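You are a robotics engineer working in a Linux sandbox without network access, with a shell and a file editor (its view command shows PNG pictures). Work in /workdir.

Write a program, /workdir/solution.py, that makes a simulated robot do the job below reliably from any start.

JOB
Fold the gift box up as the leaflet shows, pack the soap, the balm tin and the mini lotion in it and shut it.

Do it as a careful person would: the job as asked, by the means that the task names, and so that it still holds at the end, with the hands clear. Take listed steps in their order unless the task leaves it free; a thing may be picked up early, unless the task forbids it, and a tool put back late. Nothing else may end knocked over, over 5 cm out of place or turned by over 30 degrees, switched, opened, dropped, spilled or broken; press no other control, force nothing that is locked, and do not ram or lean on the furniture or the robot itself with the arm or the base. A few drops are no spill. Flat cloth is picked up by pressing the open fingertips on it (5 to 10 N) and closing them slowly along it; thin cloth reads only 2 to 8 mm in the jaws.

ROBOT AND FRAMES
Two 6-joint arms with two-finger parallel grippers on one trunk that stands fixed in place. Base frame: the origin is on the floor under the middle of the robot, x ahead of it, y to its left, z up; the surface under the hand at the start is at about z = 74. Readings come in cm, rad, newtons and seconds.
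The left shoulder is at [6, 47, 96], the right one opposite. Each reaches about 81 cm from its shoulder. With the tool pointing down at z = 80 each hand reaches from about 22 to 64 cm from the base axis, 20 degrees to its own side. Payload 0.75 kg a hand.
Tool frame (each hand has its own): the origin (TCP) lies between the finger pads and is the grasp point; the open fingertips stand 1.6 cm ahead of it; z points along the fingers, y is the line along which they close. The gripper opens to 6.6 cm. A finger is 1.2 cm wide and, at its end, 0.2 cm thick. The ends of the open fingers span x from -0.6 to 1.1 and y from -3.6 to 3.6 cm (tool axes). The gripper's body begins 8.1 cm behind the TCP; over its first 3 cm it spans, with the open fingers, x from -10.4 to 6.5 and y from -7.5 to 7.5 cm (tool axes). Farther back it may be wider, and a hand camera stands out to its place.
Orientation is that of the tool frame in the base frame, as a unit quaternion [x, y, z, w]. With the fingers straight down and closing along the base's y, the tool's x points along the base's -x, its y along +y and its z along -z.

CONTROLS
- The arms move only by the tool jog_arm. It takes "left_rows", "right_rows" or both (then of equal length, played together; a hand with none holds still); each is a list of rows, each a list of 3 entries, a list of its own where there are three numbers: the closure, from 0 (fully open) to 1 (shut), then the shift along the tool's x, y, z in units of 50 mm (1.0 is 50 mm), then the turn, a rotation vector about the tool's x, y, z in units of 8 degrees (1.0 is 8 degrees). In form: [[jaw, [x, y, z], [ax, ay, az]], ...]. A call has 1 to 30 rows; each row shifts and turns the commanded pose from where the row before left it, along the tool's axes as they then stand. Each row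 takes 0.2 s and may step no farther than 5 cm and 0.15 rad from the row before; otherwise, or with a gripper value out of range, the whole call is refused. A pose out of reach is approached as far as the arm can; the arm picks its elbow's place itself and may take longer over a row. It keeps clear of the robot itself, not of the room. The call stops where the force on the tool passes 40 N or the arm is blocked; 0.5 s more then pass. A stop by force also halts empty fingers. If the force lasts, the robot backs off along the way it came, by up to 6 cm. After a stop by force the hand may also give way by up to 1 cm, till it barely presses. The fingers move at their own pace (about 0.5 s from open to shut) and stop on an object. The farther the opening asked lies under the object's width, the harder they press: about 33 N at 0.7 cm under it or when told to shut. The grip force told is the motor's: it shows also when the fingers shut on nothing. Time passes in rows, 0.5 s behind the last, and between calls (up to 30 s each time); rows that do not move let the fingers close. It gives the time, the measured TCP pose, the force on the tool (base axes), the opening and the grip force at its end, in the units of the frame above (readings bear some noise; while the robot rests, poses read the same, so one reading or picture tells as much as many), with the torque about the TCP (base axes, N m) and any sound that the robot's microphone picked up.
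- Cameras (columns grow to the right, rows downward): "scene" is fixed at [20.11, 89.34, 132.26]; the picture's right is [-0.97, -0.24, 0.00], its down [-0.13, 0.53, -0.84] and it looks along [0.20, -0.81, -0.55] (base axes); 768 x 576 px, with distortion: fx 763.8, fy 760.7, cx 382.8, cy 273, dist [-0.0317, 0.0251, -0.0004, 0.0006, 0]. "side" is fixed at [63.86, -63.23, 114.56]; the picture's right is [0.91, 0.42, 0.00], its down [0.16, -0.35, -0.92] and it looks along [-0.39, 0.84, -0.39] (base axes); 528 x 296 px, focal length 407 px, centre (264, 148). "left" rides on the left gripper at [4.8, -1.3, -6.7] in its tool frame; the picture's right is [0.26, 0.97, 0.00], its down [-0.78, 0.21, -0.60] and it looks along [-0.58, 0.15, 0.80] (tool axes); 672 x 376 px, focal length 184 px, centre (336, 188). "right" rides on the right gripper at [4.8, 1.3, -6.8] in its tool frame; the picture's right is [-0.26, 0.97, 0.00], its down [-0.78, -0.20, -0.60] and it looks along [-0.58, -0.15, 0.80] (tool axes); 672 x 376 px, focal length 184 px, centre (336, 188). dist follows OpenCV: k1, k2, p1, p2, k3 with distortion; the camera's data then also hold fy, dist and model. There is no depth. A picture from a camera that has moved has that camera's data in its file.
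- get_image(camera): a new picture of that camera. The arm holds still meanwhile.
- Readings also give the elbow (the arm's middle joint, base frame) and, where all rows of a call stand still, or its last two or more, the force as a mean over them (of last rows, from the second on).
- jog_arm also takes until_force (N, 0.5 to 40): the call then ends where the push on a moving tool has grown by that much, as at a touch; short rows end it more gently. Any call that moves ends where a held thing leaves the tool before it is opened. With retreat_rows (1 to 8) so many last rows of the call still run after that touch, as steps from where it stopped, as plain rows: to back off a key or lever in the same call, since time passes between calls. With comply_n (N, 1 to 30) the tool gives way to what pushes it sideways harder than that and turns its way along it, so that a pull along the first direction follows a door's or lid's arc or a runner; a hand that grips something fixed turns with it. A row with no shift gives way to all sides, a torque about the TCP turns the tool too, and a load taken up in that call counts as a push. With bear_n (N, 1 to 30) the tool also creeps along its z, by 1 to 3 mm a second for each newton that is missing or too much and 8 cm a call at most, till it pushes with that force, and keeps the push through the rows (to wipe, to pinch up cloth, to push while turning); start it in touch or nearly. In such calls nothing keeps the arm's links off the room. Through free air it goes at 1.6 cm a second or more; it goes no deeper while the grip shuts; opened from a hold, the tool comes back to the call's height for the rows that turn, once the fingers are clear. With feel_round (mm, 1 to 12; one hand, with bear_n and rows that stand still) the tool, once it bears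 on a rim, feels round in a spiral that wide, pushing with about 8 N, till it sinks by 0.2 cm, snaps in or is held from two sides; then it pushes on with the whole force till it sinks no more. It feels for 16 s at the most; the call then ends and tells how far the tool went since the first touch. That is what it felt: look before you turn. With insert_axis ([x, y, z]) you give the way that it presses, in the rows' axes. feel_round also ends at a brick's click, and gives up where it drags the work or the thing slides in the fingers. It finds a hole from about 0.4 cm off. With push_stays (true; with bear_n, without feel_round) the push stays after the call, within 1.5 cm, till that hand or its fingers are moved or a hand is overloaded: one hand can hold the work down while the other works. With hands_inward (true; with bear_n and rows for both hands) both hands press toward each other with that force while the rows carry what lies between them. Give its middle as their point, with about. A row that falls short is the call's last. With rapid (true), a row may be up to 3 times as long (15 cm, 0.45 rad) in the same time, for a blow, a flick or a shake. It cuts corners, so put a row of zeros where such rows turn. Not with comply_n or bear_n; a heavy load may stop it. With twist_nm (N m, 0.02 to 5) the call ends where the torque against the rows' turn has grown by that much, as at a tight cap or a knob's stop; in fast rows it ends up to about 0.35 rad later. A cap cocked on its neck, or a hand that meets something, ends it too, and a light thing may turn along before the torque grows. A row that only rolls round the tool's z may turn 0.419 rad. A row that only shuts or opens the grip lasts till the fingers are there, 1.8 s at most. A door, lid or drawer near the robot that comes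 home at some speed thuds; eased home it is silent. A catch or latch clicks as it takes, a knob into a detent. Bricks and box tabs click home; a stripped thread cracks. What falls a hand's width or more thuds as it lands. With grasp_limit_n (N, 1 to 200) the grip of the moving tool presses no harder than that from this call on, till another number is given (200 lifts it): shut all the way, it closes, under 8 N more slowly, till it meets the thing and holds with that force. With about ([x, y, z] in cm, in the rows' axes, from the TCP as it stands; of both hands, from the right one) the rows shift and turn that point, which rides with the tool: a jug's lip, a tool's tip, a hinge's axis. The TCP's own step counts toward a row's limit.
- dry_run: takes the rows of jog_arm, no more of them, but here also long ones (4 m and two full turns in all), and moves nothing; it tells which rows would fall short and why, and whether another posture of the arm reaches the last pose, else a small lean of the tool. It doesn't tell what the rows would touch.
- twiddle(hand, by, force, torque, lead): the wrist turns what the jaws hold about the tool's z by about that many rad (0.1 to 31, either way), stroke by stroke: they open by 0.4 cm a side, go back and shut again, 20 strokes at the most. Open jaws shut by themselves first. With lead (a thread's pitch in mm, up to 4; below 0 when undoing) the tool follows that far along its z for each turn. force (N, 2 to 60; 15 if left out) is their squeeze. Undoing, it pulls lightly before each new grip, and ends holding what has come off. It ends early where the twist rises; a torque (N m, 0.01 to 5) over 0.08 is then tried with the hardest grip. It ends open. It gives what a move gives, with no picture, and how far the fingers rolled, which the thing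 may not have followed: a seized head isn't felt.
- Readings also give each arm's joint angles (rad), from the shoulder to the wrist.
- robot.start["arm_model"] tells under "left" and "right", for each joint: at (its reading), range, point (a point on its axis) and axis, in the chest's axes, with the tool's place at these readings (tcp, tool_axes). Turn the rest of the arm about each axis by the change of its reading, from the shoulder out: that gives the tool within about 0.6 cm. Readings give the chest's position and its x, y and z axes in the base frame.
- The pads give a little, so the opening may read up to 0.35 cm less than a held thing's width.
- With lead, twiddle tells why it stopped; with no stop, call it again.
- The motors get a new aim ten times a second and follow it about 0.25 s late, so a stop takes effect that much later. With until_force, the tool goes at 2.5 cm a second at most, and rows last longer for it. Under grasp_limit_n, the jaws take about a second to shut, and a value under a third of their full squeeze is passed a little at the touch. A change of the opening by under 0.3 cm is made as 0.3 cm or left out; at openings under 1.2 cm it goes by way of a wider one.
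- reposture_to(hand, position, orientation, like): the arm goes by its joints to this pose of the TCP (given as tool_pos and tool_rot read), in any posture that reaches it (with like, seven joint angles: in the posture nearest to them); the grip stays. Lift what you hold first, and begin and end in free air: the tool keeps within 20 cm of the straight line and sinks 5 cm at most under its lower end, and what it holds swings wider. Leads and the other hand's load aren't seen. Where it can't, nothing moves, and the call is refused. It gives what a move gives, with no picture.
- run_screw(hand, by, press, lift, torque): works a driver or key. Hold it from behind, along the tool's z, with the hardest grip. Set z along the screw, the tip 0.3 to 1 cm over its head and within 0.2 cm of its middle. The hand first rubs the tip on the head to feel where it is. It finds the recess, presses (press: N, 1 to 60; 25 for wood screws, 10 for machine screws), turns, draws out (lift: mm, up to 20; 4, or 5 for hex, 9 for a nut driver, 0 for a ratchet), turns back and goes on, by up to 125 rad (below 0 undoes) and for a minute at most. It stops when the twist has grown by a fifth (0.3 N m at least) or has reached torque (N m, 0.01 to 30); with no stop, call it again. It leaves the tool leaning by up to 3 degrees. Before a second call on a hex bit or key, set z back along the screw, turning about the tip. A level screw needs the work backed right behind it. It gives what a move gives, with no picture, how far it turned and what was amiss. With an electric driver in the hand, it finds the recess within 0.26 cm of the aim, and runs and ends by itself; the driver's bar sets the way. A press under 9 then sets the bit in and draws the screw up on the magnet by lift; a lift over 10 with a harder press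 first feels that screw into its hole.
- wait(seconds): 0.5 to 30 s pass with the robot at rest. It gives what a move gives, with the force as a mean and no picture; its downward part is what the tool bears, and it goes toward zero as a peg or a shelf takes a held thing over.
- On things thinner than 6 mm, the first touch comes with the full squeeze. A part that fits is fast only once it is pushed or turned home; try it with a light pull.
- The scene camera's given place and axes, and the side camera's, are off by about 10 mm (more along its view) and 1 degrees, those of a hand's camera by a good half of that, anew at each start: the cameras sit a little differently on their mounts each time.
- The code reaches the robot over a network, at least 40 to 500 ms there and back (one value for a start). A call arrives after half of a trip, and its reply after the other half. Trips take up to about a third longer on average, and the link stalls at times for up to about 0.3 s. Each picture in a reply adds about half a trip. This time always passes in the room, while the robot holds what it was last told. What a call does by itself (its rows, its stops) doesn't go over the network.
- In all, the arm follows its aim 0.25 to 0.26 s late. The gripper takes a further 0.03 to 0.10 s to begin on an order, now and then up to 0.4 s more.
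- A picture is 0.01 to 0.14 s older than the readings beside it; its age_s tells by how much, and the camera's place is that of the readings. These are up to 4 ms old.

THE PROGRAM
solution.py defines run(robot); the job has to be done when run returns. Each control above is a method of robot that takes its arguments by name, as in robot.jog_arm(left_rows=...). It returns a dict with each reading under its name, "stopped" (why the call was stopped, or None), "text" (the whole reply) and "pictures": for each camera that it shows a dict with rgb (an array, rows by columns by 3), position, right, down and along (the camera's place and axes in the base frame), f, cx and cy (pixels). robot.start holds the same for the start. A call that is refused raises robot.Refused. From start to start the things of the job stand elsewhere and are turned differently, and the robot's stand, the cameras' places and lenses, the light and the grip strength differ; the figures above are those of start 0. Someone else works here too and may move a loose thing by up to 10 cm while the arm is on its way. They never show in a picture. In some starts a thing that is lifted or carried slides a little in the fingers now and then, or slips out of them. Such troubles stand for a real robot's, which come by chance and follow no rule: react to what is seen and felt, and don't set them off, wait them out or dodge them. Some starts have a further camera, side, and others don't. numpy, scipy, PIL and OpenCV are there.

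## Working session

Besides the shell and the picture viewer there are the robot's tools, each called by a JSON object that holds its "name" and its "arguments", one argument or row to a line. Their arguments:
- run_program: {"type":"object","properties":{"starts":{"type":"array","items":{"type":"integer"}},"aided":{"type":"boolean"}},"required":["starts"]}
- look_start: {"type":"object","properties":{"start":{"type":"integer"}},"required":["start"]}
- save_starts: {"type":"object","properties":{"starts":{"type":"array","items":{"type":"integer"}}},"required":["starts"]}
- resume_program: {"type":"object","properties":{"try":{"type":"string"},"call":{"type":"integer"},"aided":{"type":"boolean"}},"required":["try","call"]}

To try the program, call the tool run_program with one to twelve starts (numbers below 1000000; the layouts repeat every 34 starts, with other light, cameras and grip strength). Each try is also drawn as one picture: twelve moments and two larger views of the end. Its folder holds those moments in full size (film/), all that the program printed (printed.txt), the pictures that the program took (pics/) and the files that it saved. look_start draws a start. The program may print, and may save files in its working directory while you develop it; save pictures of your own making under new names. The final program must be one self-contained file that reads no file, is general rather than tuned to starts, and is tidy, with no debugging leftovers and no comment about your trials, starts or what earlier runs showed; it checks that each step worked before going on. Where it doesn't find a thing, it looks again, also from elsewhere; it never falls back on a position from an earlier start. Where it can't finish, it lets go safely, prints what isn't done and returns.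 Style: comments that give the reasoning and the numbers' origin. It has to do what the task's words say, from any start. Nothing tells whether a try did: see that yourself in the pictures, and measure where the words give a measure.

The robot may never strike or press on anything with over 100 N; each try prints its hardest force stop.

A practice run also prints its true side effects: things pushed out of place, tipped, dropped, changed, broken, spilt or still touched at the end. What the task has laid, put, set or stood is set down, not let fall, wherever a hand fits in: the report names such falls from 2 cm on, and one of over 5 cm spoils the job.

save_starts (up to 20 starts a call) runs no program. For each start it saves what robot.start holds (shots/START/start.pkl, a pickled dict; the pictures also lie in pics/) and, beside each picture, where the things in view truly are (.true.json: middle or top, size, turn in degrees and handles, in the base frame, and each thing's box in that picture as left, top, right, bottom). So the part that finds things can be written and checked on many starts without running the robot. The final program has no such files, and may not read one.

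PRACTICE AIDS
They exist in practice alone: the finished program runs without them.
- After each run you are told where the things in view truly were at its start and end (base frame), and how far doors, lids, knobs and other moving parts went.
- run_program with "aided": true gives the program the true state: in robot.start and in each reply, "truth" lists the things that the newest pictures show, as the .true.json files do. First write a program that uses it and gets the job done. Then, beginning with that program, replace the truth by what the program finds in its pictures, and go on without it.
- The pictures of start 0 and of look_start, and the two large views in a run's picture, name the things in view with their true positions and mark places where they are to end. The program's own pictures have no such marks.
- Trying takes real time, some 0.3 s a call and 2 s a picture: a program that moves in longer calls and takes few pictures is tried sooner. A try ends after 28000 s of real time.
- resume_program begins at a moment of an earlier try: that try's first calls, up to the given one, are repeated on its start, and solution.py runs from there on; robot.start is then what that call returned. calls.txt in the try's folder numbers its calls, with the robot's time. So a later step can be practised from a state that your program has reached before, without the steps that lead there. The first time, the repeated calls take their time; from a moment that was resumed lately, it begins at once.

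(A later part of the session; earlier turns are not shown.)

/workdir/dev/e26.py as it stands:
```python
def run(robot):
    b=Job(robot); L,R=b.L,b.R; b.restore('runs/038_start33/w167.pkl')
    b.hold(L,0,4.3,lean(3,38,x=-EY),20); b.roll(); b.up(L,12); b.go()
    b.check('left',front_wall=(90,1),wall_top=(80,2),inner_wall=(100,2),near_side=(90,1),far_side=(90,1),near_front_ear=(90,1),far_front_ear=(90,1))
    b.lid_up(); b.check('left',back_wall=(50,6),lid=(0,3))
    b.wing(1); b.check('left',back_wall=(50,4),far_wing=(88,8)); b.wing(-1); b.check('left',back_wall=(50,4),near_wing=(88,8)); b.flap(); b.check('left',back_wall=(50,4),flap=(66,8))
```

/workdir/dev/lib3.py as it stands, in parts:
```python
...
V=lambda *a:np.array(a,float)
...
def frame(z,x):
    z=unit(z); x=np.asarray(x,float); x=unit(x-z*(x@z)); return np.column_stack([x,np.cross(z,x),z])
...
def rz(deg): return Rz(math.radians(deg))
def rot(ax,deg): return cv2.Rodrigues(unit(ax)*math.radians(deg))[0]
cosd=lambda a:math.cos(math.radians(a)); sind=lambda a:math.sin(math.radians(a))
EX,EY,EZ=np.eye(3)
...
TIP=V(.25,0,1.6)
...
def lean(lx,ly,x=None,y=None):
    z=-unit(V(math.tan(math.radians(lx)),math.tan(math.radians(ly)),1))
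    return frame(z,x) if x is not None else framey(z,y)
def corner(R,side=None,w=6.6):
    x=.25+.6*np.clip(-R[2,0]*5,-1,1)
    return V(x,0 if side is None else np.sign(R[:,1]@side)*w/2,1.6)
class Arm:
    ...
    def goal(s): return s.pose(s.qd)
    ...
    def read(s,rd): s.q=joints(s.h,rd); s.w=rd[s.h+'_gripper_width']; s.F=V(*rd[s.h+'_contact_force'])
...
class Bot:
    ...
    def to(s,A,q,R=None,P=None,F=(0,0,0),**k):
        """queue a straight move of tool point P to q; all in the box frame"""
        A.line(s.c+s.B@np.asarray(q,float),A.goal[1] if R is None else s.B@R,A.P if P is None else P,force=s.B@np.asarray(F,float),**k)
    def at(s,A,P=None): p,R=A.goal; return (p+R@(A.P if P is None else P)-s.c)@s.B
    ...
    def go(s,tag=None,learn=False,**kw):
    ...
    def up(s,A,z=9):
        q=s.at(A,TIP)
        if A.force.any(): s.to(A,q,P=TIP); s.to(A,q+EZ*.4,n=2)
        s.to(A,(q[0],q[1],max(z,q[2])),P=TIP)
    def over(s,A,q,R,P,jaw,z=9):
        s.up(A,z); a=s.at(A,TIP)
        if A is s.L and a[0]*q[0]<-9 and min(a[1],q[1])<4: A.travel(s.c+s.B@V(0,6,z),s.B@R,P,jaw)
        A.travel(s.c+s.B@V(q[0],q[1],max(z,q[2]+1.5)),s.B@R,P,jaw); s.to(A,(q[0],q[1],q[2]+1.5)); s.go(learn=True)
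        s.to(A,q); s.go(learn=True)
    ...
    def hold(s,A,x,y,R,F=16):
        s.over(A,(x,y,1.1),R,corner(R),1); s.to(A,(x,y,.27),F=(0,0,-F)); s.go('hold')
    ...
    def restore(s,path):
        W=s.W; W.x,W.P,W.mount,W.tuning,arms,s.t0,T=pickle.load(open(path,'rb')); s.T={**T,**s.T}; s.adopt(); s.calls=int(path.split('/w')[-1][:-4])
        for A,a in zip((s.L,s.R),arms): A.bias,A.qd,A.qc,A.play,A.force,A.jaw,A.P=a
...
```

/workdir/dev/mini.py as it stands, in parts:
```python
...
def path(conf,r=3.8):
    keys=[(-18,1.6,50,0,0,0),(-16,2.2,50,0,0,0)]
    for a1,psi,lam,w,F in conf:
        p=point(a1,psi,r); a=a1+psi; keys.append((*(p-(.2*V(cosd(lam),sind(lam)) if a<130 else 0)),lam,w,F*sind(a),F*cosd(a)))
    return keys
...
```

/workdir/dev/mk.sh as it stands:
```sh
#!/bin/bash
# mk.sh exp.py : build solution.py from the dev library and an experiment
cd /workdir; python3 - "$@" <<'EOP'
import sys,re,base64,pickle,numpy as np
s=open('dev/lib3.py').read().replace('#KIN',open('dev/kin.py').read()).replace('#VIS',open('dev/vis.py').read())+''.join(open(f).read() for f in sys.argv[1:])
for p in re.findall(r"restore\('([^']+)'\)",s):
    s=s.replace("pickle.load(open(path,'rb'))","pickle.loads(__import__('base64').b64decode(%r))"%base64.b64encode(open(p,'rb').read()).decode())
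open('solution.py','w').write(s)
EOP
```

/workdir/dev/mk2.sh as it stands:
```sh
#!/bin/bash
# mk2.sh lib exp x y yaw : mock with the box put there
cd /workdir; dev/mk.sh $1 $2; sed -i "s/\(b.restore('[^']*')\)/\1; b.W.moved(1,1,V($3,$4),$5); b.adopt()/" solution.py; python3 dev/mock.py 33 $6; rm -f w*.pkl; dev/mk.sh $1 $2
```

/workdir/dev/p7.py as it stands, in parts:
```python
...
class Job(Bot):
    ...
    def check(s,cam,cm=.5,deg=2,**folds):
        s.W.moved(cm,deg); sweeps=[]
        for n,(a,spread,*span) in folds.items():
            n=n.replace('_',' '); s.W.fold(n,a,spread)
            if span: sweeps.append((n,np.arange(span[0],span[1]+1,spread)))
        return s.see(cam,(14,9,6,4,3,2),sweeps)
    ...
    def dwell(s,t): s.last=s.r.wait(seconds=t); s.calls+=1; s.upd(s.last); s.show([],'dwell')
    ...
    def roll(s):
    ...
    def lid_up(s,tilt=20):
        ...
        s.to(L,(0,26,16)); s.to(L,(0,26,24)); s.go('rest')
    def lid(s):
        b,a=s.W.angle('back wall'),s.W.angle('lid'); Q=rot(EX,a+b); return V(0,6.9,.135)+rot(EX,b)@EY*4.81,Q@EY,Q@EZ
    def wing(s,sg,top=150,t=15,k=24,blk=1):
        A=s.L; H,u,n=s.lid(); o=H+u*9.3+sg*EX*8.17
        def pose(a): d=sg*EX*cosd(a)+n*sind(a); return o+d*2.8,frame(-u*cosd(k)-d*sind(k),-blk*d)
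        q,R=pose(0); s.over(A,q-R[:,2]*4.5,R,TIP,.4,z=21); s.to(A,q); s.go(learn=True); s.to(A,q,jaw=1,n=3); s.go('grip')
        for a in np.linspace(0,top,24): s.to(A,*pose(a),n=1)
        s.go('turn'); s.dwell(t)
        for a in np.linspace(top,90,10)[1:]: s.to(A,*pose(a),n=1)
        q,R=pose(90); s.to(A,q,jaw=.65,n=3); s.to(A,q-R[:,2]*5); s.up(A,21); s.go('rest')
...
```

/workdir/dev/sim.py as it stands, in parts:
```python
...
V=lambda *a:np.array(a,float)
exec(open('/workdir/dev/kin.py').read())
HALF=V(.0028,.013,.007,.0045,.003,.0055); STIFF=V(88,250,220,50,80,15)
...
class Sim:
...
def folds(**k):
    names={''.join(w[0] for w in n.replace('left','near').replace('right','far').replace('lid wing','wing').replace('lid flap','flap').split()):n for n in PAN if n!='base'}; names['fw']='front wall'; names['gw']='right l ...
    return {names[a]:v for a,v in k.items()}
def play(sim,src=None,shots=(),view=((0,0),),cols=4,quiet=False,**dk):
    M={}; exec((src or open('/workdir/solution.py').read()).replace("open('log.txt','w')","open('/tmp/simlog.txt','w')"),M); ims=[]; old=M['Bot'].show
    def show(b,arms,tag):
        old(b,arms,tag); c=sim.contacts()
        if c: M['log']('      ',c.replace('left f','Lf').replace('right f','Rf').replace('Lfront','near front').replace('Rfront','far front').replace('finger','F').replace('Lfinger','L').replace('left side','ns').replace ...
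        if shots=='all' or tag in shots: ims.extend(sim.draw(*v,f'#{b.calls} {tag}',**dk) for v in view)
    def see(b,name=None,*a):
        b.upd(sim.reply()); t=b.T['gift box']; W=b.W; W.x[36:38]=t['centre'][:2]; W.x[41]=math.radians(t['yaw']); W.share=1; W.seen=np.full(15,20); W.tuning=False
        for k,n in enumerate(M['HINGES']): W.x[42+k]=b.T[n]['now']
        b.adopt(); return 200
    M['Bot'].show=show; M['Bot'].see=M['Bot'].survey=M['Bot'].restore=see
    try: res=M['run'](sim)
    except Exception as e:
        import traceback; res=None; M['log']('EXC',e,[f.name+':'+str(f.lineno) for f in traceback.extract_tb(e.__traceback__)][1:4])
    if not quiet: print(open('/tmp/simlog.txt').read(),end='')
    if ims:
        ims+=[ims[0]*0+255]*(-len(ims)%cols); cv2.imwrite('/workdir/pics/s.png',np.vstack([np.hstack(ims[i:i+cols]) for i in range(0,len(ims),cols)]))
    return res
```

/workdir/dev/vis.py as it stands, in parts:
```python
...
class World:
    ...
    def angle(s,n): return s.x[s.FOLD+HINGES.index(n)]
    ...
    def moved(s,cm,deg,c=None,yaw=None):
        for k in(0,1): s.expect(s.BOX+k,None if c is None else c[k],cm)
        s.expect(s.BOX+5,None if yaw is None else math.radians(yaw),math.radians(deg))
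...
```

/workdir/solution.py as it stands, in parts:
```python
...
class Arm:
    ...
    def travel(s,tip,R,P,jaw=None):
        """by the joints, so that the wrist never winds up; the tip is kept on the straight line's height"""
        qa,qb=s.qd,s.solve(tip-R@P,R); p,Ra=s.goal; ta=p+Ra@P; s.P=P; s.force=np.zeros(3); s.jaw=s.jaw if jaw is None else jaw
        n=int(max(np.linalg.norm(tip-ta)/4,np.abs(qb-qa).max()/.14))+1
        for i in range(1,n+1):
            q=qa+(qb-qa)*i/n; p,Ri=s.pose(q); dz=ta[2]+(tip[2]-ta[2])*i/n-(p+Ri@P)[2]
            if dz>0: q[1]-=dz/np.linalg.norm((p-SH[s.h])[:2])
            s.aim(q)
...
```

```bash
cd /workdir; cat dev/a8.py; python3 dev/a8.py
```

```text
import sys; sys.path.insert(0,'dev')
from geom import *
tiles=[]
for s in range(34):
    T=truth(s); d=pickle.load(open(f'shots/{s}/start.pkl','rb')); cam=d['pictures']['scene']
    xx,yy=np.mgrid[80:8:-.4,60:-45:-.4]; uv=proj(cam,np.stack([xx,yy,0*xx+74],-1)).astype(np.float32)
    im=cv2.remap(cam['rgb'][...,::-1].copy(),uv[...,0],uv[...,1],cv2.INTER_LINEAR); b,g,r=im.astype(float).transpose(2,0,1)
    green=(g>r*1.08)&(g>b*1.0)&(g>50); col=green[:,60:230].sum(1); k=np.flatnonzero(col>12).max(); edge=xx[k,0]
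    L=T.get('leaflet',{'centre':[0,0],'yaw':0}); c=T['gift box']
    f=lambda n:'%3.0f,%3.0f,%4.0f'%(*T[n]['centre'][:2],T[n]['yaw']) if n in T else '?'
    print('%2d edge %4.1f box %s leaf %s soap %s tin %s lot %s'%(s,edge,f('gift box'),f('leaflet'),f('soap'),f('balm tin'),f('mini lotion')))
    cv2.line(im,(0,k),(20,k),(0,255,255)); cv2.putText(im,str(s),(2,14),0,.5,(255,255,255)); tiles.append(im)
tiles+=[tiles[0]*0]*2
cv2.imwrite('pics/lay.png',np.vstack([np.hstack(tiles[i:i+6]) for i in range(0,36,6)]))
 0 edge 18.0 box  38, 21,  46 leaf ? soap  50,-14,-100 tin  41,-12,-116 lot  33, -9, -21
 1 edge 19.6 box  34, 16, -25 leaf ? soap  51,-18,-102 tin  42,-16,-118 lot  34,-13, -23
 2 edge 23.2 box  42, 25,  -5 leaf ? soap  50, -3, -28 tin  46,-11, -44 lot  40,-17,  51
 3 edge 30.0 box  48, 25,  -3 leaf ? soap  44, -4,   8 tin  45,-13,  -8 lot  45,-22,  87
 4 edge 19.6 box  38, 13,  10 leaf ? soap  30,-21, 123 tin  38,-16, 107 lot  46,-13,-158
 5 edge 24.8 box  43,  4,   6 leaf ? soap  51,-34,-166 tin  48,-26, 178 lot  48,-17, -87
 6 edge 30.0 box  44, 17, -14 leaf ? soap  40,-24, 122 tin  48,-19, 106 lot  56,-16,-159
 7 edge 22.8 box  41,  7,  19 leaf ? soap  42,-29, 149 tin  46,-22, 133 lot  52,-15,-132
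 8 edge 21.6 box  49, 22,  26 leaf ? soap  42,-12,  90 tin  51,-12,  74 lot  59,-14, 169
 9 edge 18.0 box  45, 22,  23 leaf ? soap  57,-18,-138 tin  51,-11,-154 lot  46, -4, -59
10 edge 19.6 box  36, 22,  -6 leaf  68, 34, -79 soap  37,-16, 135 tin  43,-10, 119 lot  50, -5,-146
11 edge 25.2 box  38,  6, -17 leaf ? soap  53,-14, -57 tin  46,-19, -73 lot  38,-22,  22
12 edge 20.8 box  34, 15,  -8 leaf ? soap  52,-16, -61 tin  44,-20, -77 lot  36,-22,  18
13 edge 20.4 box  37,  4,  28 leaf ? soap  36,-30, 105 tin  44,-27,  89 lot  53,-27,-176
14 edge 21.6 box  34,  5,  -6 leaf ? soap  46,-31,-118 tin  39,-26,-134 lot  32,-21, -39
15 edge 18.4 box  36, 10, -20 leaf ? soap  34,-16,  14 tin  36,-25,  -2 lot  36,-34,  93
16 edge 62.0 box  46,  6,   0 leaf ? soap  47,-20, -89 tin  38,-20,-105 lot  29,-18, -10
17 edge 28.0 box  50, 20,  -1 leaf ? soap  42,-25, 165 tin  44,-16, 149 lot  48, -8,-116
18 edge 18.4 box  42, 12, -19 leaf ? soap  47,-14,  -5 tin  46,-23, -21 lot  43,-31,  74
19 edge 30.8 box  42, 11,  23 leaf ? soap  64,-18, -59 tin  56,-22, -75 lot  48,-25,  20
20 edge 18.0 box  33,  6, -36 leaf ? soap  33,-23, 123 tin  40,-18, 107 lot  48,-15,-158
21 edge 19.2 box  44, 22,  27 leaf ? soap  33,-18, 137 tin  39,-11, 121 lot  46, -6,-144
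22 edge 20.8 box  34, 11,  14 leaf ? soap  43,-24, 116 tin  51,-20, 100 lot  59,-18,-165
23 edge 20.0 box  34, 26,   2 leaf ? soap  45, -4, -41 tin  39,-10, -57 lot  32,-16,  38
24 edge 18.8 box  40, 20,  27 leaf ? soap  54,-19,-112 tin  45,-16,-128 lot  38,-11, -33
25 edge 30.8 box  49, 18, -21 leaf ? soap  64,-20,-121 tin  56,-15,-137 lot  49, -9, -42
26 edge 18.4 box  44, 13,  -2 leaf ? soap  33,-17, 102 tin  42,-15,  86 lot  51,-15,-179
27 edge 17.2 box  35, 11, -19 leaf ? soap  45,-34,-177 tin  44,-25, 167 lot  46,-16, -98
28 edge 24.4 box  44, 18, -31 leaf ? soap  47,-16,  75 tin  56,-18,  59 lot  63,-23, 154
29 edge 26.4 box  42, 16, -28 leaf ? soap  45,-12, 117 tin  53, -7, 101 lot  61, -5,-164
30 edge 19.2 box  44, 10,   2 leaf ? soap  50,-12,  10 tin  52,-20,  -6 lot  51,-29,  89
31 edge 24.8 box  48, 11, -11 leaf ? soap  41,-24, 111 tin  49,-21,  95 lot  58,-20,-170
32 edge 20.4 box  34, 16, -11 leaf ? soap  34,-14,  97 tin  42,-13,  81 lot  51,-14, 176
33 edge 17.2 box  37, 11, -13 leaf ? soap  42,-21, 107 tin  50,-18,  91 lot  59,-18,-174
```

View /workdir/pics/lay.png

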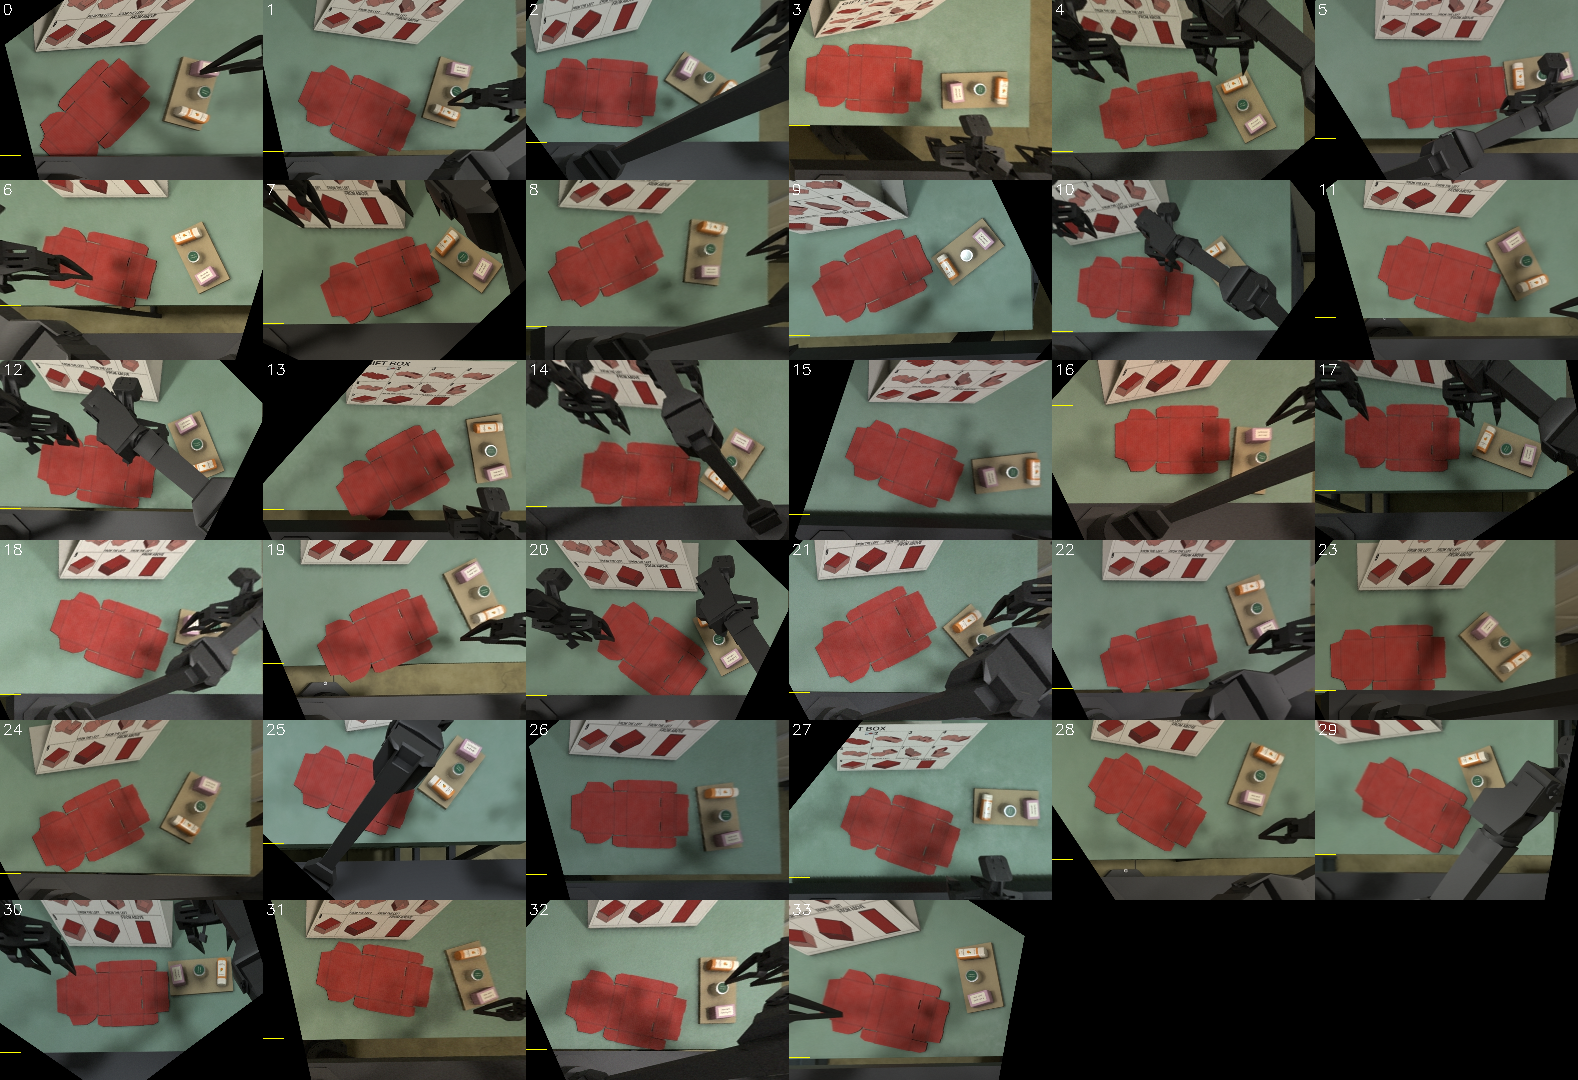

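```bash
cd /workdir; python3 - <<'E'
s=open('dev/p7.py').read()
i=s.index("    def wing(")
s=s[:i]+'''    def regrip(s,x=-4,g=36):
        A=s.R; R=rot(EY,-g)@frame(-EZ,-EX); s.to(A,s.at(A),jaw=.65,n=3); s.to(A,(x+1,-6.56,3),R); s.to(A,(x,-6.56,2.7)); s.go(learn=True); s.to(A,s.at(A),jaw=1,n=4); s.go('regrip')
    def slide(s,A,x,y,yaw):
        q=s.at(A); R=s.B.T@A.goal[1]; s.c=V(x,y,TABLE); s.B=rz(yaw); s.to(A,q,R,step=1.5); s.go('carry'); s.W.moved(1,3,s.c,yaw)
    def bend(s,pose,top,rest,t,z=21):
        A=s.L; q,R=pose(0); s.over(A,q-R[:,2]*4.5,R,TIP,.4,z=z); s.to(A,q); s.go(learn=True); s.to(A,q,jaw=1,n=3); s.go('grip')
        for a in np.linspace(0,top,24): s.to(A,*pose(a),n=1)
        s.go('turn'); s.dwell(t)
        for a in np.linspace(top,rest,10)[1:]: s.to(A,*pose(a),n=1)
        q,R=pose(rest); s.to(A,q,jaw=.65,n=3); s.to(A,q-R[:,2]*5); s.up(A,z); s.go('rest')
    def wing(s,sg,top=150,t=20,k=35,blk=1):
        H,u,n=s.lid(); o=H+u*9.2+sg*EX*8.17
        def pose(a): d=sg*EX*cosd(a)+n*sind(a); return o+d*2.6,frame(-u*cosd(k)-d*sind(k),-blk*d)
        s.bend(pose,top,88,t)
    def flap(s,top=115,t=3,blk=1,k=10,x=2):
        H,u,n=s.lid(); o=H+u*12.79+EX*x
        def pose(a): d=u*cosd(a)+n*sind(a); return o+d*1.4,frame(-d*cosd(k)+EX*sind(k),-blk*EX)
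        s.bend(pose,top,.57*top,t)
    def let_go(s,A):
        q=s.at(A); R=s.B.T@A.goal[1]; s.to(A,q,jaw=.6,n=3); s.to(A,q+R[:,2]*-5); s.up(A,9); s.go('free')
    def steady(s):
        R=lean(-25,-40,x=-EY); s.over(s.R,(-4,-6.5,5.8),R,corner(R),1); s.to(s.R,(-4,-6.5,4.95),F=(0,0,-18)); s.go('hold')
    def shut(s,x=2.5):
        A=s.L; b0=s.W.angle('back wall')
        def key(a,rho,w=6.6,r=8.8,gap=0,F=(0,0,0),**k):
            b=min(a,88); H=V(x,6.9,.135)+rot(EX,b)@EY*4.81; Q=rot(EX,a); R=rot(EX,a-90-rho)@frame(-EZ,-EX)
            return dict(q=H+Q@V(0,r,-.14-gap),R=R,P=V(.25,np.sign(R[:,1]@Q[:,2])*-w/2,1.6),jaw=1-w/6.6,F=Q@V(*F),**k)
        k=key(b0,5,r=16,gap=1.2); s.over(A,k['q'],k['R'],k['P'],0,z=21); s.to(A,**key(b0,5,gap=1.2)); s.go('behind',learn=True)
        for a in np.linspace(b0,145,12): s.to(A,**key(a,np.interp(a,(b0,145),(5,58)),F=(0,0,np.interp(a,(b0,90),(0,2))),n=2))
        s.go('over'); s.to(A,**key(147,60,w=4.1,F=(0,-5,2),n=6)); s.go('tuck')
        for a in(152,157,162,167): s.to(A,**key(a,np.interp(a,(157,167),(60,64)),w=4.1,F=(0,-5,2),n=3))
        s.go('in'); s.to(A,**key(169,88,w=5.5,F=(0,0,3),n=6)); s.go('free')
        s.to(A,**key(180,103,w=5.5,r=10,F=(0,0,10),n=8)); s.go('shut'); s.dwell(5); s.up(A,14); s.go('off'); s.up(s.R,12); s.go('off')
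'''
open('dev/p7.py','w').write(s)
open('dev/e26.py','w').write('''def run(robot):
    b=Job(robot); L,R=b.L,b.R; b.restore('runs/038_start33/w167.pkl')
    b.hold(L,0,4.3,lean(3,38,x=-EY),20); b.roll(); b.up(L,12); b.go(); b.slide(R,42,13,24); b.regrip()
    b.check('left',1,3,front_wall=(90,1),wall_top=(80,2),inner_wall=(100,2),near_side=(90,1),far_side=(90,1),near_front_ear=(90,1),far_front_ear=(90,1))
    b.lid_up(); b.check('left',back_wall=(50,6),lid=(0,3))
    b.wing(1); b.check('left',back_wall=(50,4),far_wing=(88,8)); b.wing(-1); b.check('left',back_wall=(50,4),near_wing=(88,8)); b.flap(); b.check('left',back_wall=(50,4),flap=(66,8))
    b.slide(R,39,15,20); b.let_go(R); b.check('left',back_wall=(50,4)); b.steady(); b.shut(); b.dwell(3)
''')
E
dev/mk2.sh dev/p7.py dev/e26.py 39 12 0
```

```text
33 176 K4 {'rq4': 1.8}
33 181 K10 {'rext': 1.2, 'gg': 1.6} 8/9 [-2.  2. 11.]
33 182 lam5 {'rext': 1.9}
33 183 lam-5 {'rext': 1.6}
33 185 lam-5 {'rext': 1.6}
33 187 lam-6 {'rext': 1.3, 'gg': 1.9, 'rq1': 0.2} 4/5 [-2.  2. 11.]
33 194 tilted {'rq4': 1.2}
33 196 up {'rq4': 1.2}
33 203 turn {'lq4': 1.9}
33 208 None {'lplat': 1.3}
33 209 grip {'lplat': 1.3}
33 210 turn {'lplat': 1.3}
33 217 turn {'lq4': 0.1, 'gg': 0.2} 21/24 [-5. -4. 20.]
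33 219 rest {'lq4': 0.5, 'gg': 0.1} 0/15 [-1. -4. 18.]
33 228 over {'gg': 1.1} 23/24 [-1. -9. 17.]
33 229 tuck {'gg': 1.1} 0/6 [-1. -9. 17.]
33 230 in {'gg': 0.2} 11/12 [ -1. -11.  16.]
33 231 free {'gg': 0.3} 1/6 [ -1. -11.  16.]
33 232 shut {'gg': 0.7} 1/8 [-1. -9. 17.]
```

```bash
cd /workdir; python3 - <<'E'
s=open('dev/p7.py').read()
s=s.replace("R=lean(-25,-40,x=-EY); s.over(s.R,(-4","R=lean(-38,-33,x=V(-.8,-.6,0)); s.over(s.R,(-4")
s=s.replace("""    def flap(s,top=115,t=3,blk=1,k=10,x=2):
        H,u,n=s.lid(); o=H+u*12.79+EX*x
        def pose(a): d=u*cosd(a)+n*sind(a); return o+d*1.4,frame(-d*cosd(k)+EX*sind(k),-blk*EX)""","""    def flap(s,top=110,t=3,blk=1,k=5,x=3):
        def pose(a):
            H,u,n=s.lid(-np.interp(a,(65,top),(0,10))); d=u*cosd(a)+n*sind(a); return H+u*12.79+EX*x+d*1.3,frame(-d*cosd(k)+EX*sind(k),-blk*EX)""")
s=s.replace("""    def lid(s):
        b,a=s.W.angle('back wall'),""","""    def lid(s,more=0):
        b,a=s.W.angle('back wall')+more,""")
open('dev/p7.py','w').write(s)
open('dev/e26.py','w').write('''def run(robot):
    b=Job(robot); L,R=b.L,b.R; b.restore('runs/038_start33/w167.pkl')
    b.hold(L,0,4.3,lean(3,38,x=-EY),20); b.roll(); b.up(L,12); b.go(); b.regrip(); b.slide(R,42,13,5)
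    b.check('left',1,3,front_wall=(90,1),wall_top=(80,2),inner_wall=(100,2),near_side=(90,1),far_side=(90,1),near_front_ear=(90,1),far_front_ear=(90,1))
    b.lid_up(); b.slide(R,44,13,23); b.check('left',1,3,back_wall=(50,6),lid=(0,3))
    b.wing(1); b.check('left',back_wall=(50,4),far_wing=(88,8)); b.wing(-1); b.slide(R,41,14,5); b.check('left',1,3,back_wall=(50,4),near_wing=(88,8)); b.flap(); b.check('left',back_wall=(50,4),flap=(62,8))
    b.let_go(R); b.check('left',back_wall=(50,4)); b.steady(); b.shut(); b.dwell(3)
''')
E
dev/mk2.sh dev/p7.py dev/e26.py 39 12 0 | tail -n +7
cat > /tmp/s1.py <<'E'
import sys; sys.path.insert(0,'/workdir/dev')
from sim import *
src=open('/workdir/solution.py').read().replace("b.hold(L,0,4.3,lean(3,38,x=-EY),20); b.roll(); b.up(L,12); b.go(); b.regrip()","R.travel(b.c+b.B@V(-3,-6.56,9),b.B@rot(EY,-36)@frame(-EZ,-EX),TIP,.65); b.go(); b.regrip()")
play(Sim((39,12,0),folds(fs=89,ns=89,ffe=90,nfe=90,fbe=86,nbe=86,fw=90,wt=90,iw=90),mu=(.4,.4)),src,shots=('up','turn','behind','over','tuck','in','free','shut'),view=((0,0),),at=(0,6,10),scale=9,cols=4)
E
time python3 /tmp/s1.py | cut -c1-230
```

```text
33 204 turn {'lq4': 1.8}
33 209 None {'lplat': 1.3}
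33 210 grip {'lplat': 1.3}
33 211 turn {'lplat': 1.3}
33 219 turn {'gg': 1.6} 23/24 [-3. -4. 21.]
33 223 None {'rq4': 1.8}
33 224 None {'rq4': 1.7}
33 225 hold {'rq4': 1.7}
33 229 over {'gg': 0.9} 23/24 [-5. -5. 21.]
33 230 tuck {'gg': 1.0} 0/6 [-5. -5. 21.]
33 231 in {'gg': 1.2} 7/12 [-2. -9. 21.]
33 232 free {'gg': 1.2} 5/6 [-2. -9. 21.]
33 233 shut {'gg': 1.2} 0/8 [-2. -9. 21.]
33 236 off {'rq4': 1.7}
#3 regrip r -4.0,-6.4,3.3 e 0.0,0.2,0.6 F 2,5,4 w0.9 | 0.0,0.2,-0.4 fbe=86 ffe=89 fs=89 fw=90 iw=91 nbe=86 nfe=89 ns=89 wt=91 
       far front ear/inner wall:4 near front ear/inner wall:4 front wall/RF-1:33 inner wall/RF1:33
#4 carry r -4.4,-5.9,3.2 e -0.4,0.6,0.5 F -14,-23,12 w0.9 | -0.5,0.6,-0.5 fbe=86 ffe=90 fs=89 fw=90 iw=91 nbe=86 nfe=90 ns=89 wt=91 
       far front ear/inner wall:5 near front ear/inner wall:5 front wall/RF-1:33 inner wall/RF1:33
#6 tilted l -0.0,32.0,8.0 e -0.0,-0.0,0.0 F -8,-3,10 r -3.6,-7.5,2.9 e -0.1,0.6,0.5 F 9,19,-1 w0.9 | 0.3,-0.4,-0.3 T19 fbe=86 ffe=89 fs=89 fw=90 iw=91 nbe=86 nfe=89 ns=89 wt=91 
       far front ear/inner wall:5 near front ear/inner wall:5 front wall/RF-1:32 inner wall/RF1:34
#7 under l 0.0,25.0,8.0 e 0.0,0.0,-0.0 F 13,3,-9 | 0.3,-0.4,-0.1 T20 fbe=86 ffe=89 fs=89 fw=90 iw=91 nbe=86 nfe=89 ns=89 wt=91 
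       far front ear/inner wall:5 near front ear/inner wall:5 front wall/RF-1:32 inner wall/RF1:34
#8 up l 0.1,4.1,19.0 e 0.1,0.0,0.0 F -13,9,5 r -3.3,-7.2,2.9 e 0.2,0.0,0.2 F -8,-17,10 w0.9 | 0.2,-0.2,3.1 T6 bw=87 fbe=89 ffe=90 fs=89 fw=91 iw=91 l=9 nbe=89 nfe=90 ns=89 wt=91 
       far front ear/front wall:2 far front ear/inner wall:6 near front ear/front wall:2 near front ear/inner wall:6 front wall/RF-1:34 inner wall/RF1:31 lid flap/LF1:1
#9 dwell | 0.2,-0.2,3.2 T6 bw=88 fbe=89 ffe=90 fs=89 fw=91 iw=91 l=9 nbe=89 nfe=90 ns=89 wt=91 
       far front ear/front wall:1 far front ear/inner wall:9 near front ear/front wall:1 near front ear/inner wall:9 front wall/RF-1:35 inner wall/RF1:37 lid flap/LF1:1
#10 rest l 0.0,26.0,24.0 e 0.0,0.0,-0.0 F 4,-1,-9 r -3.4,-7.0,2.6 e 0.1,0.2,-0.1 F -2,-6,6 w0.9 | 0.3,-0.3,1.1 bw=47 fbe=89 ffe=89 fs=89 fw=90 iw=91 nbe=89 nfe=89 ns=89 wt=91 
       far front ear/inner wall:7 near front ear/inner wall:7 front wall/RF-1:32 inner wall/RF1:34
#11 carry r -3.6,-6.9,2.6 e -0.1,0.3,-0.1 F 15,14,-4 w0.9 | 0.4,-0.2,-0.1 bw=47 fbe=89 ffe=89 fs=89 fw=90 iw=91 nbe=89 nfe=89 ns=89 wt=91 
       far front ear/inner wall:7 near front ear/inner wall:7 front wall/RF-1:33 inner wall/RF1:33
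#15 grip l 10.8,16.5,10.3 e -0.0,-0.0,-0.0 F 1,1,7 w0.2 | 0.1,-0.2,0.6 bw=47 fbe=88 ffe=89 fs=89 fw=90 iw=91 nbe=88 nfe=89 ns=89 wt=91 
       far front ear/inner wall:7 near front ear/inner wall:7 front wall/RF-1:33 inner wall/RF1:33 right lid wing/LF-1:33 right lid wing/LF1:33
#16 turn l 6.1,15.9,11.2 e 0.2,0.3,0.0 F 10,-11,-0 w0.2 | 0.6,-0.3,-1.4 T3 bw=44 fbe=88 ffe=90 fs=89 gw=149 f=-7 fw=91 iw=91 l=-3 nbe=88 nfe=90 ns=89 wt=91 
       far front ear/front wall:1 far front ear/inner wall:8 near front ear/front wall:1 near front ear/inner wall:8 front wall/RF-1:33 inner wall/RF1:33 right lid wing/LF-1:31 right lid wing/LF1:28 left rail/lid flap:2
#17 dwell | 0.8,-0.6,-1.4 T3 bw=43 fbe=88 ffe=90 fs=89 gw=149 f=-5 fw=90 iw=91 nbe=88 nfe=90 ns=88 wt=91 
       far front ear/inner wall:8 near front ear/inner wall:8 front wall/RF-1:34 inner wall/RF1:32 right lid wing/LF-1:33 right lid wing/LF1:34 left rail/lid flap:4
#18 rest l 8.4,15.3,21.0 e -0.0,-0.0,-0.0 F 2,-2,-7 w2.3 | 0.2,-0.4,-0.5 T2 bw=47 fbe=88 ffe=89 fs=89 gw=90 fw=90 iw=91 nbe=88 nfe=89 ns=88 wt=91 
       far front ear/inner wall:8 near front ear/inner wall:8 front wall/RF-1:33 inner wall/RF1:33
#22 grip l -10.8,16.5,10.3 e 0.0,-0.0,-0.0 F -3,11,18 w0.2 | 0.0,-0.0,0.0 T2 bw=48 fbe=88 ffe=89 fs=89 gw=89 fw=90 iw=91 nbe=88 nfe=89 ns=89 wt=91 
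       far front ear/inner wall:8 near front ear/inner wall:8 front wall/RF-1:33 inner wall/RF1:33 left lid wing/LF-1:33 left lid wing/LF1:33
#23 turn l -6.0,15.8,11.1 e -0.0,0.2,-0.1 F -2,2,9 w0.2 | 0.2,-0.4,1.3 T2 bw=45 fbe=88 ffe=89 fs=89 gw=89 f=-11 fw=90 iw=91 l=-4 nbe=88 nfe=89 ns=88 nw=149 wt=91 
       far front ear/inner wall:8 ns/RF1:4 near front ear/front wall:1 near front ear/wall top:2 near front ear/inner wall:8 front wall/RF-1:34 inner wall/RF1:33 left lid wing/LF-1:30 left lid wing/LF1:33 left rail/lid flap:4
#24 dwell | 0.2,-0.4,1.7 T2 bw=44 fbe=87 ffe=89 fs=89 gw=88 f=-11 fw=89 iw=91 l=-3 nbe=87 nfe=89 ns=88 nw=150 wt=91 
       far front ear/inner wall:8 ns/RF1:3 near front ear/inner wall:8 front wall/RF-1:34 inner wall/RF1:33 left lid wing/LF-1:29 left lid wing/LF1:35 left rail/lid flap:4
#25 rest l -8.3,15.4,21.0 e 0.0,0.0,-0.0 F 2,-4,-8 w2.3 | 0.1,-0.2,-0.1 T2 bw=47 fbe=87 ffe=89 fs=89 gw=88 fw=90 iw=91 nbe=87 nfe=89 ns=88 nw=90 wt=91 
       far front ear/inner wall:8 near front ear/inner wall:8 front wall/RF-1:33 inner wall/RF1:33
#26 carry r -3.6,-6.7,2.2 e 0.1,-0.2,-0.5 F -11,-27,7 w0.9 | -0.0,-0.1,0.9 bw=47 fbe=87 ffe=89 fs=89 gw=88 fw=90 iw=91 nbe=87 nfe=89 ns=88 nw=90 wt=91 
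       far front ear/inner wall:8 near front ear/inner wall:8 front wall/RF-1:33 inner wall/RF1:33
#30 grip l 3.0,19.8,13.9 e 0.0,-0.0,-0.0 F -2,1,10 w0.2 | -0.0,0.0,-0.2 bw=47 fbe=87 ffe=89 fs=89 gw=88 fw=90 iw=91 nbe=87 nfe=89 ns=88 nw=89 wt=91 
       far front ear/front wall:1 far front ear/inner wall:8 near front ear/front wall:1 near front ear/inner wall:8 front wall/RF-1:33 inner wall/RF1:33 lid flap/LF-1:33 lid flap/LF1:33
#31 turn l 3.1,20.0,11.7 e 0.1,0.1,0.3 F -11,13,9 w0.2 | -0.1,0.1,-0.7 bw=40 fbe=87 ffe=89 fs=89 gw=88 f=103 fw=90 iw=91 l=-3 nbe=87 nfe=89 ns=88 nw=89 wt=91 
       far front ear/inner wall:8 near front ear/inner wall:8 front wall/RF-1:34 inner wall/RF1:32 lid flap/LF-1:32 lid flap/LF1:40
#32 dwell | -0.1,0.1,-0.8 bw=41 fbe=87 ffe=89 fs=89 gw=88 f=103 fw=90 iw=91 nbe=87 nfe=89 ns=88 nw=89 wt=91 
       far front ear/front wall:2 far front ear/inner wall:8 near front ear/front wall:2 near front ear/inner wall:8 front wall/RF-1:34 inner wall/RF1:32 lid flap/LF-1:33 lid flap/LF1:38
#33 rest l 2.6,16.9,21.0 e -0.0,-0.0,-0.0 F 3,-1,-7 w2.3 | -0.2,0.1,-0.3 bw=47 fbe=87 ffe=89 fs=89 gw=88 f=60 fw=90 iw=91 nbe=87 nfe=89 ns=88 nw=89 wt=91 
       far front ear/front wall:1 far front ear/inner wall:8 near front ear/front wall:1 near front ear/inner wall:8 front wall/RF-1:33 inner wall/RF1:33
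#34 free r -6.6,-6.6,8.4 e -0.0,-0.1,-0.6 F 2,4,-6 w2.6 | -0.1,-0.1,-0.2 bw=47 fbe=87 ffe=90 fs=89 gw=88 f=60 fw=90 iw=90 nbe=87 nfe=90 ns=89 nw=89 wt=90 
#37 hold r -3.8,-6.5,5.1 e 0.2,0.0,0.1 F 0,-0,24 | -0.0,0.0,0.0 bw=47 fbe=87 ffe=90 fs=89 gw=88 f=60 fw=90 iw=90 nbe=87 nfe=90 ns=89 nw=88 wt=91 
       wall top/RF-1:22 wall top/RF1:5
#40 behind l 2.5,17.1,9.2 e -0.0,0.0,0.0 F -0,2,10 | 0.0,-0.0,0.1 bw=47 fbe=87 ffe=90 fs=89 gw=87 f=59 fw=90 iw=90 nbe=87 nfe=90 ns=89 nw=88 wt=90 
       wall top/RF-1:20 wall top/RF1:6
#41 over l 2.6,-0.2,11.0 e 0.1,-0.1,0.9 F -13,16,12 | 0.2,-0.2,-1.3 bw=91 fbe=90 ffe=90 fs=89 gw=87 f=49 fw=90 iw=90 l=48 nbe=90 nfe=90 ns=89 nw=88 wt=90 
       wall top/RF-1:13 lid/LF1:21 lid flap/LF-1:12
#42 tuck l 2.8,-0.1,10.7 e 0.3,0.1,0.8 F 2,-5,8 w4.2 | 0.1,3.4,0.4 bw=83 fbe=89 ffe=90 fs=89 gw=87 f=12 fw=90 iw=90 l=70 nbe=89 nfe=90 ns=89 nw=88 wt=90 
       right back ear/right lid wing:1 left back ear/left lid wing:1 lid/LF1:7 lid flap/LF-1:5
#43 in l 2.9,-0.6,6.7 e 0.4,0.9,-0.3 F -18,23,4 w4.1 | -0.0,4.6,0.4 bw=86 fbe=89 ffe=90 fs=89 gw=87 f=20 fw=90 iw=90 l=86 nbe=89 nfe=90 ns=89 nw=88 wt=90 
       lid/LF1:2
#44 free l 2.4,-1.5,6.6 e -0.1,0.0,-0.2 F 14,-15,-2 w5.5 | -0.3,4.4,-0.7 bw=88 fbe=89 ffe=90 fs=89 gw=87 f=21 fw=90 iw=90 l=85 nbe=89 nfe=90 ns=89 nw=88 wt=90 
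       lid flap/LF1:1
#45 shut l 2.6,-4.1,6.8 e 0.1,-1.2,1.7 F 9,-13,18 w5.4 | -0.8,5.6,-0.1 bw=87 fbe=89 ffe=90 fs=89 gw=87 fw=90 iw=90 l=92 nbe=89 nfe=90 ns=89 nw=88 wt=90 
       right back ear/right lid wing:4 left back ear/left lid wing:4 wall top/lid flap:15 lid/LF1:21
#46 dwell | -1.3,4.8,2.4 bw=87 fbe=89 ffe=90 fs=89 gw=87 fw=90 iw=90 l=92 nbe=89 nfe=90 ns=89 nw=88 wt=90 
       right back ear/right lid wing:3 left back ear/left lid wing:3 wall top/lid flap:15 lid/LF1:21
#47 off l 2.6,-0.2,14.0 e 0.1,0.1,0.0 F 1,-1,-7 w5.5 | -0.7,1.8,-5.7 bw=72 fbe=88 ffe=90 fs=89 gw=87 f=14 fw=90 iw=90 l=59 nbe=88 nfe=90 ns=89 nw=88 wt=90 
       right back ear/right lid wing:1
#48 off r -3.4,-6.4,12.0 e 0.2,-0.2,-0.0 F -1,-1,-8 | -1.2,-1.7,-14.3 bw=58 fbe=88 ffe=90 fs=89 gw=87 f=14 fw=90 iw=90 l=59 nbe=88 nfe=90 ns=89 nw=88 wt=90 
#49 dwell | -1.5,-2.6,-15.8 bw=56 fbe=88 ffe=90 fs=89 gw=87 f=14 fw=90 iw=90 l=57 nbe=88 nfe=90 ns=89 nw=88 wt=90 
real	0m16.982s
user	0m17.090s
sys	0m0.067s
```

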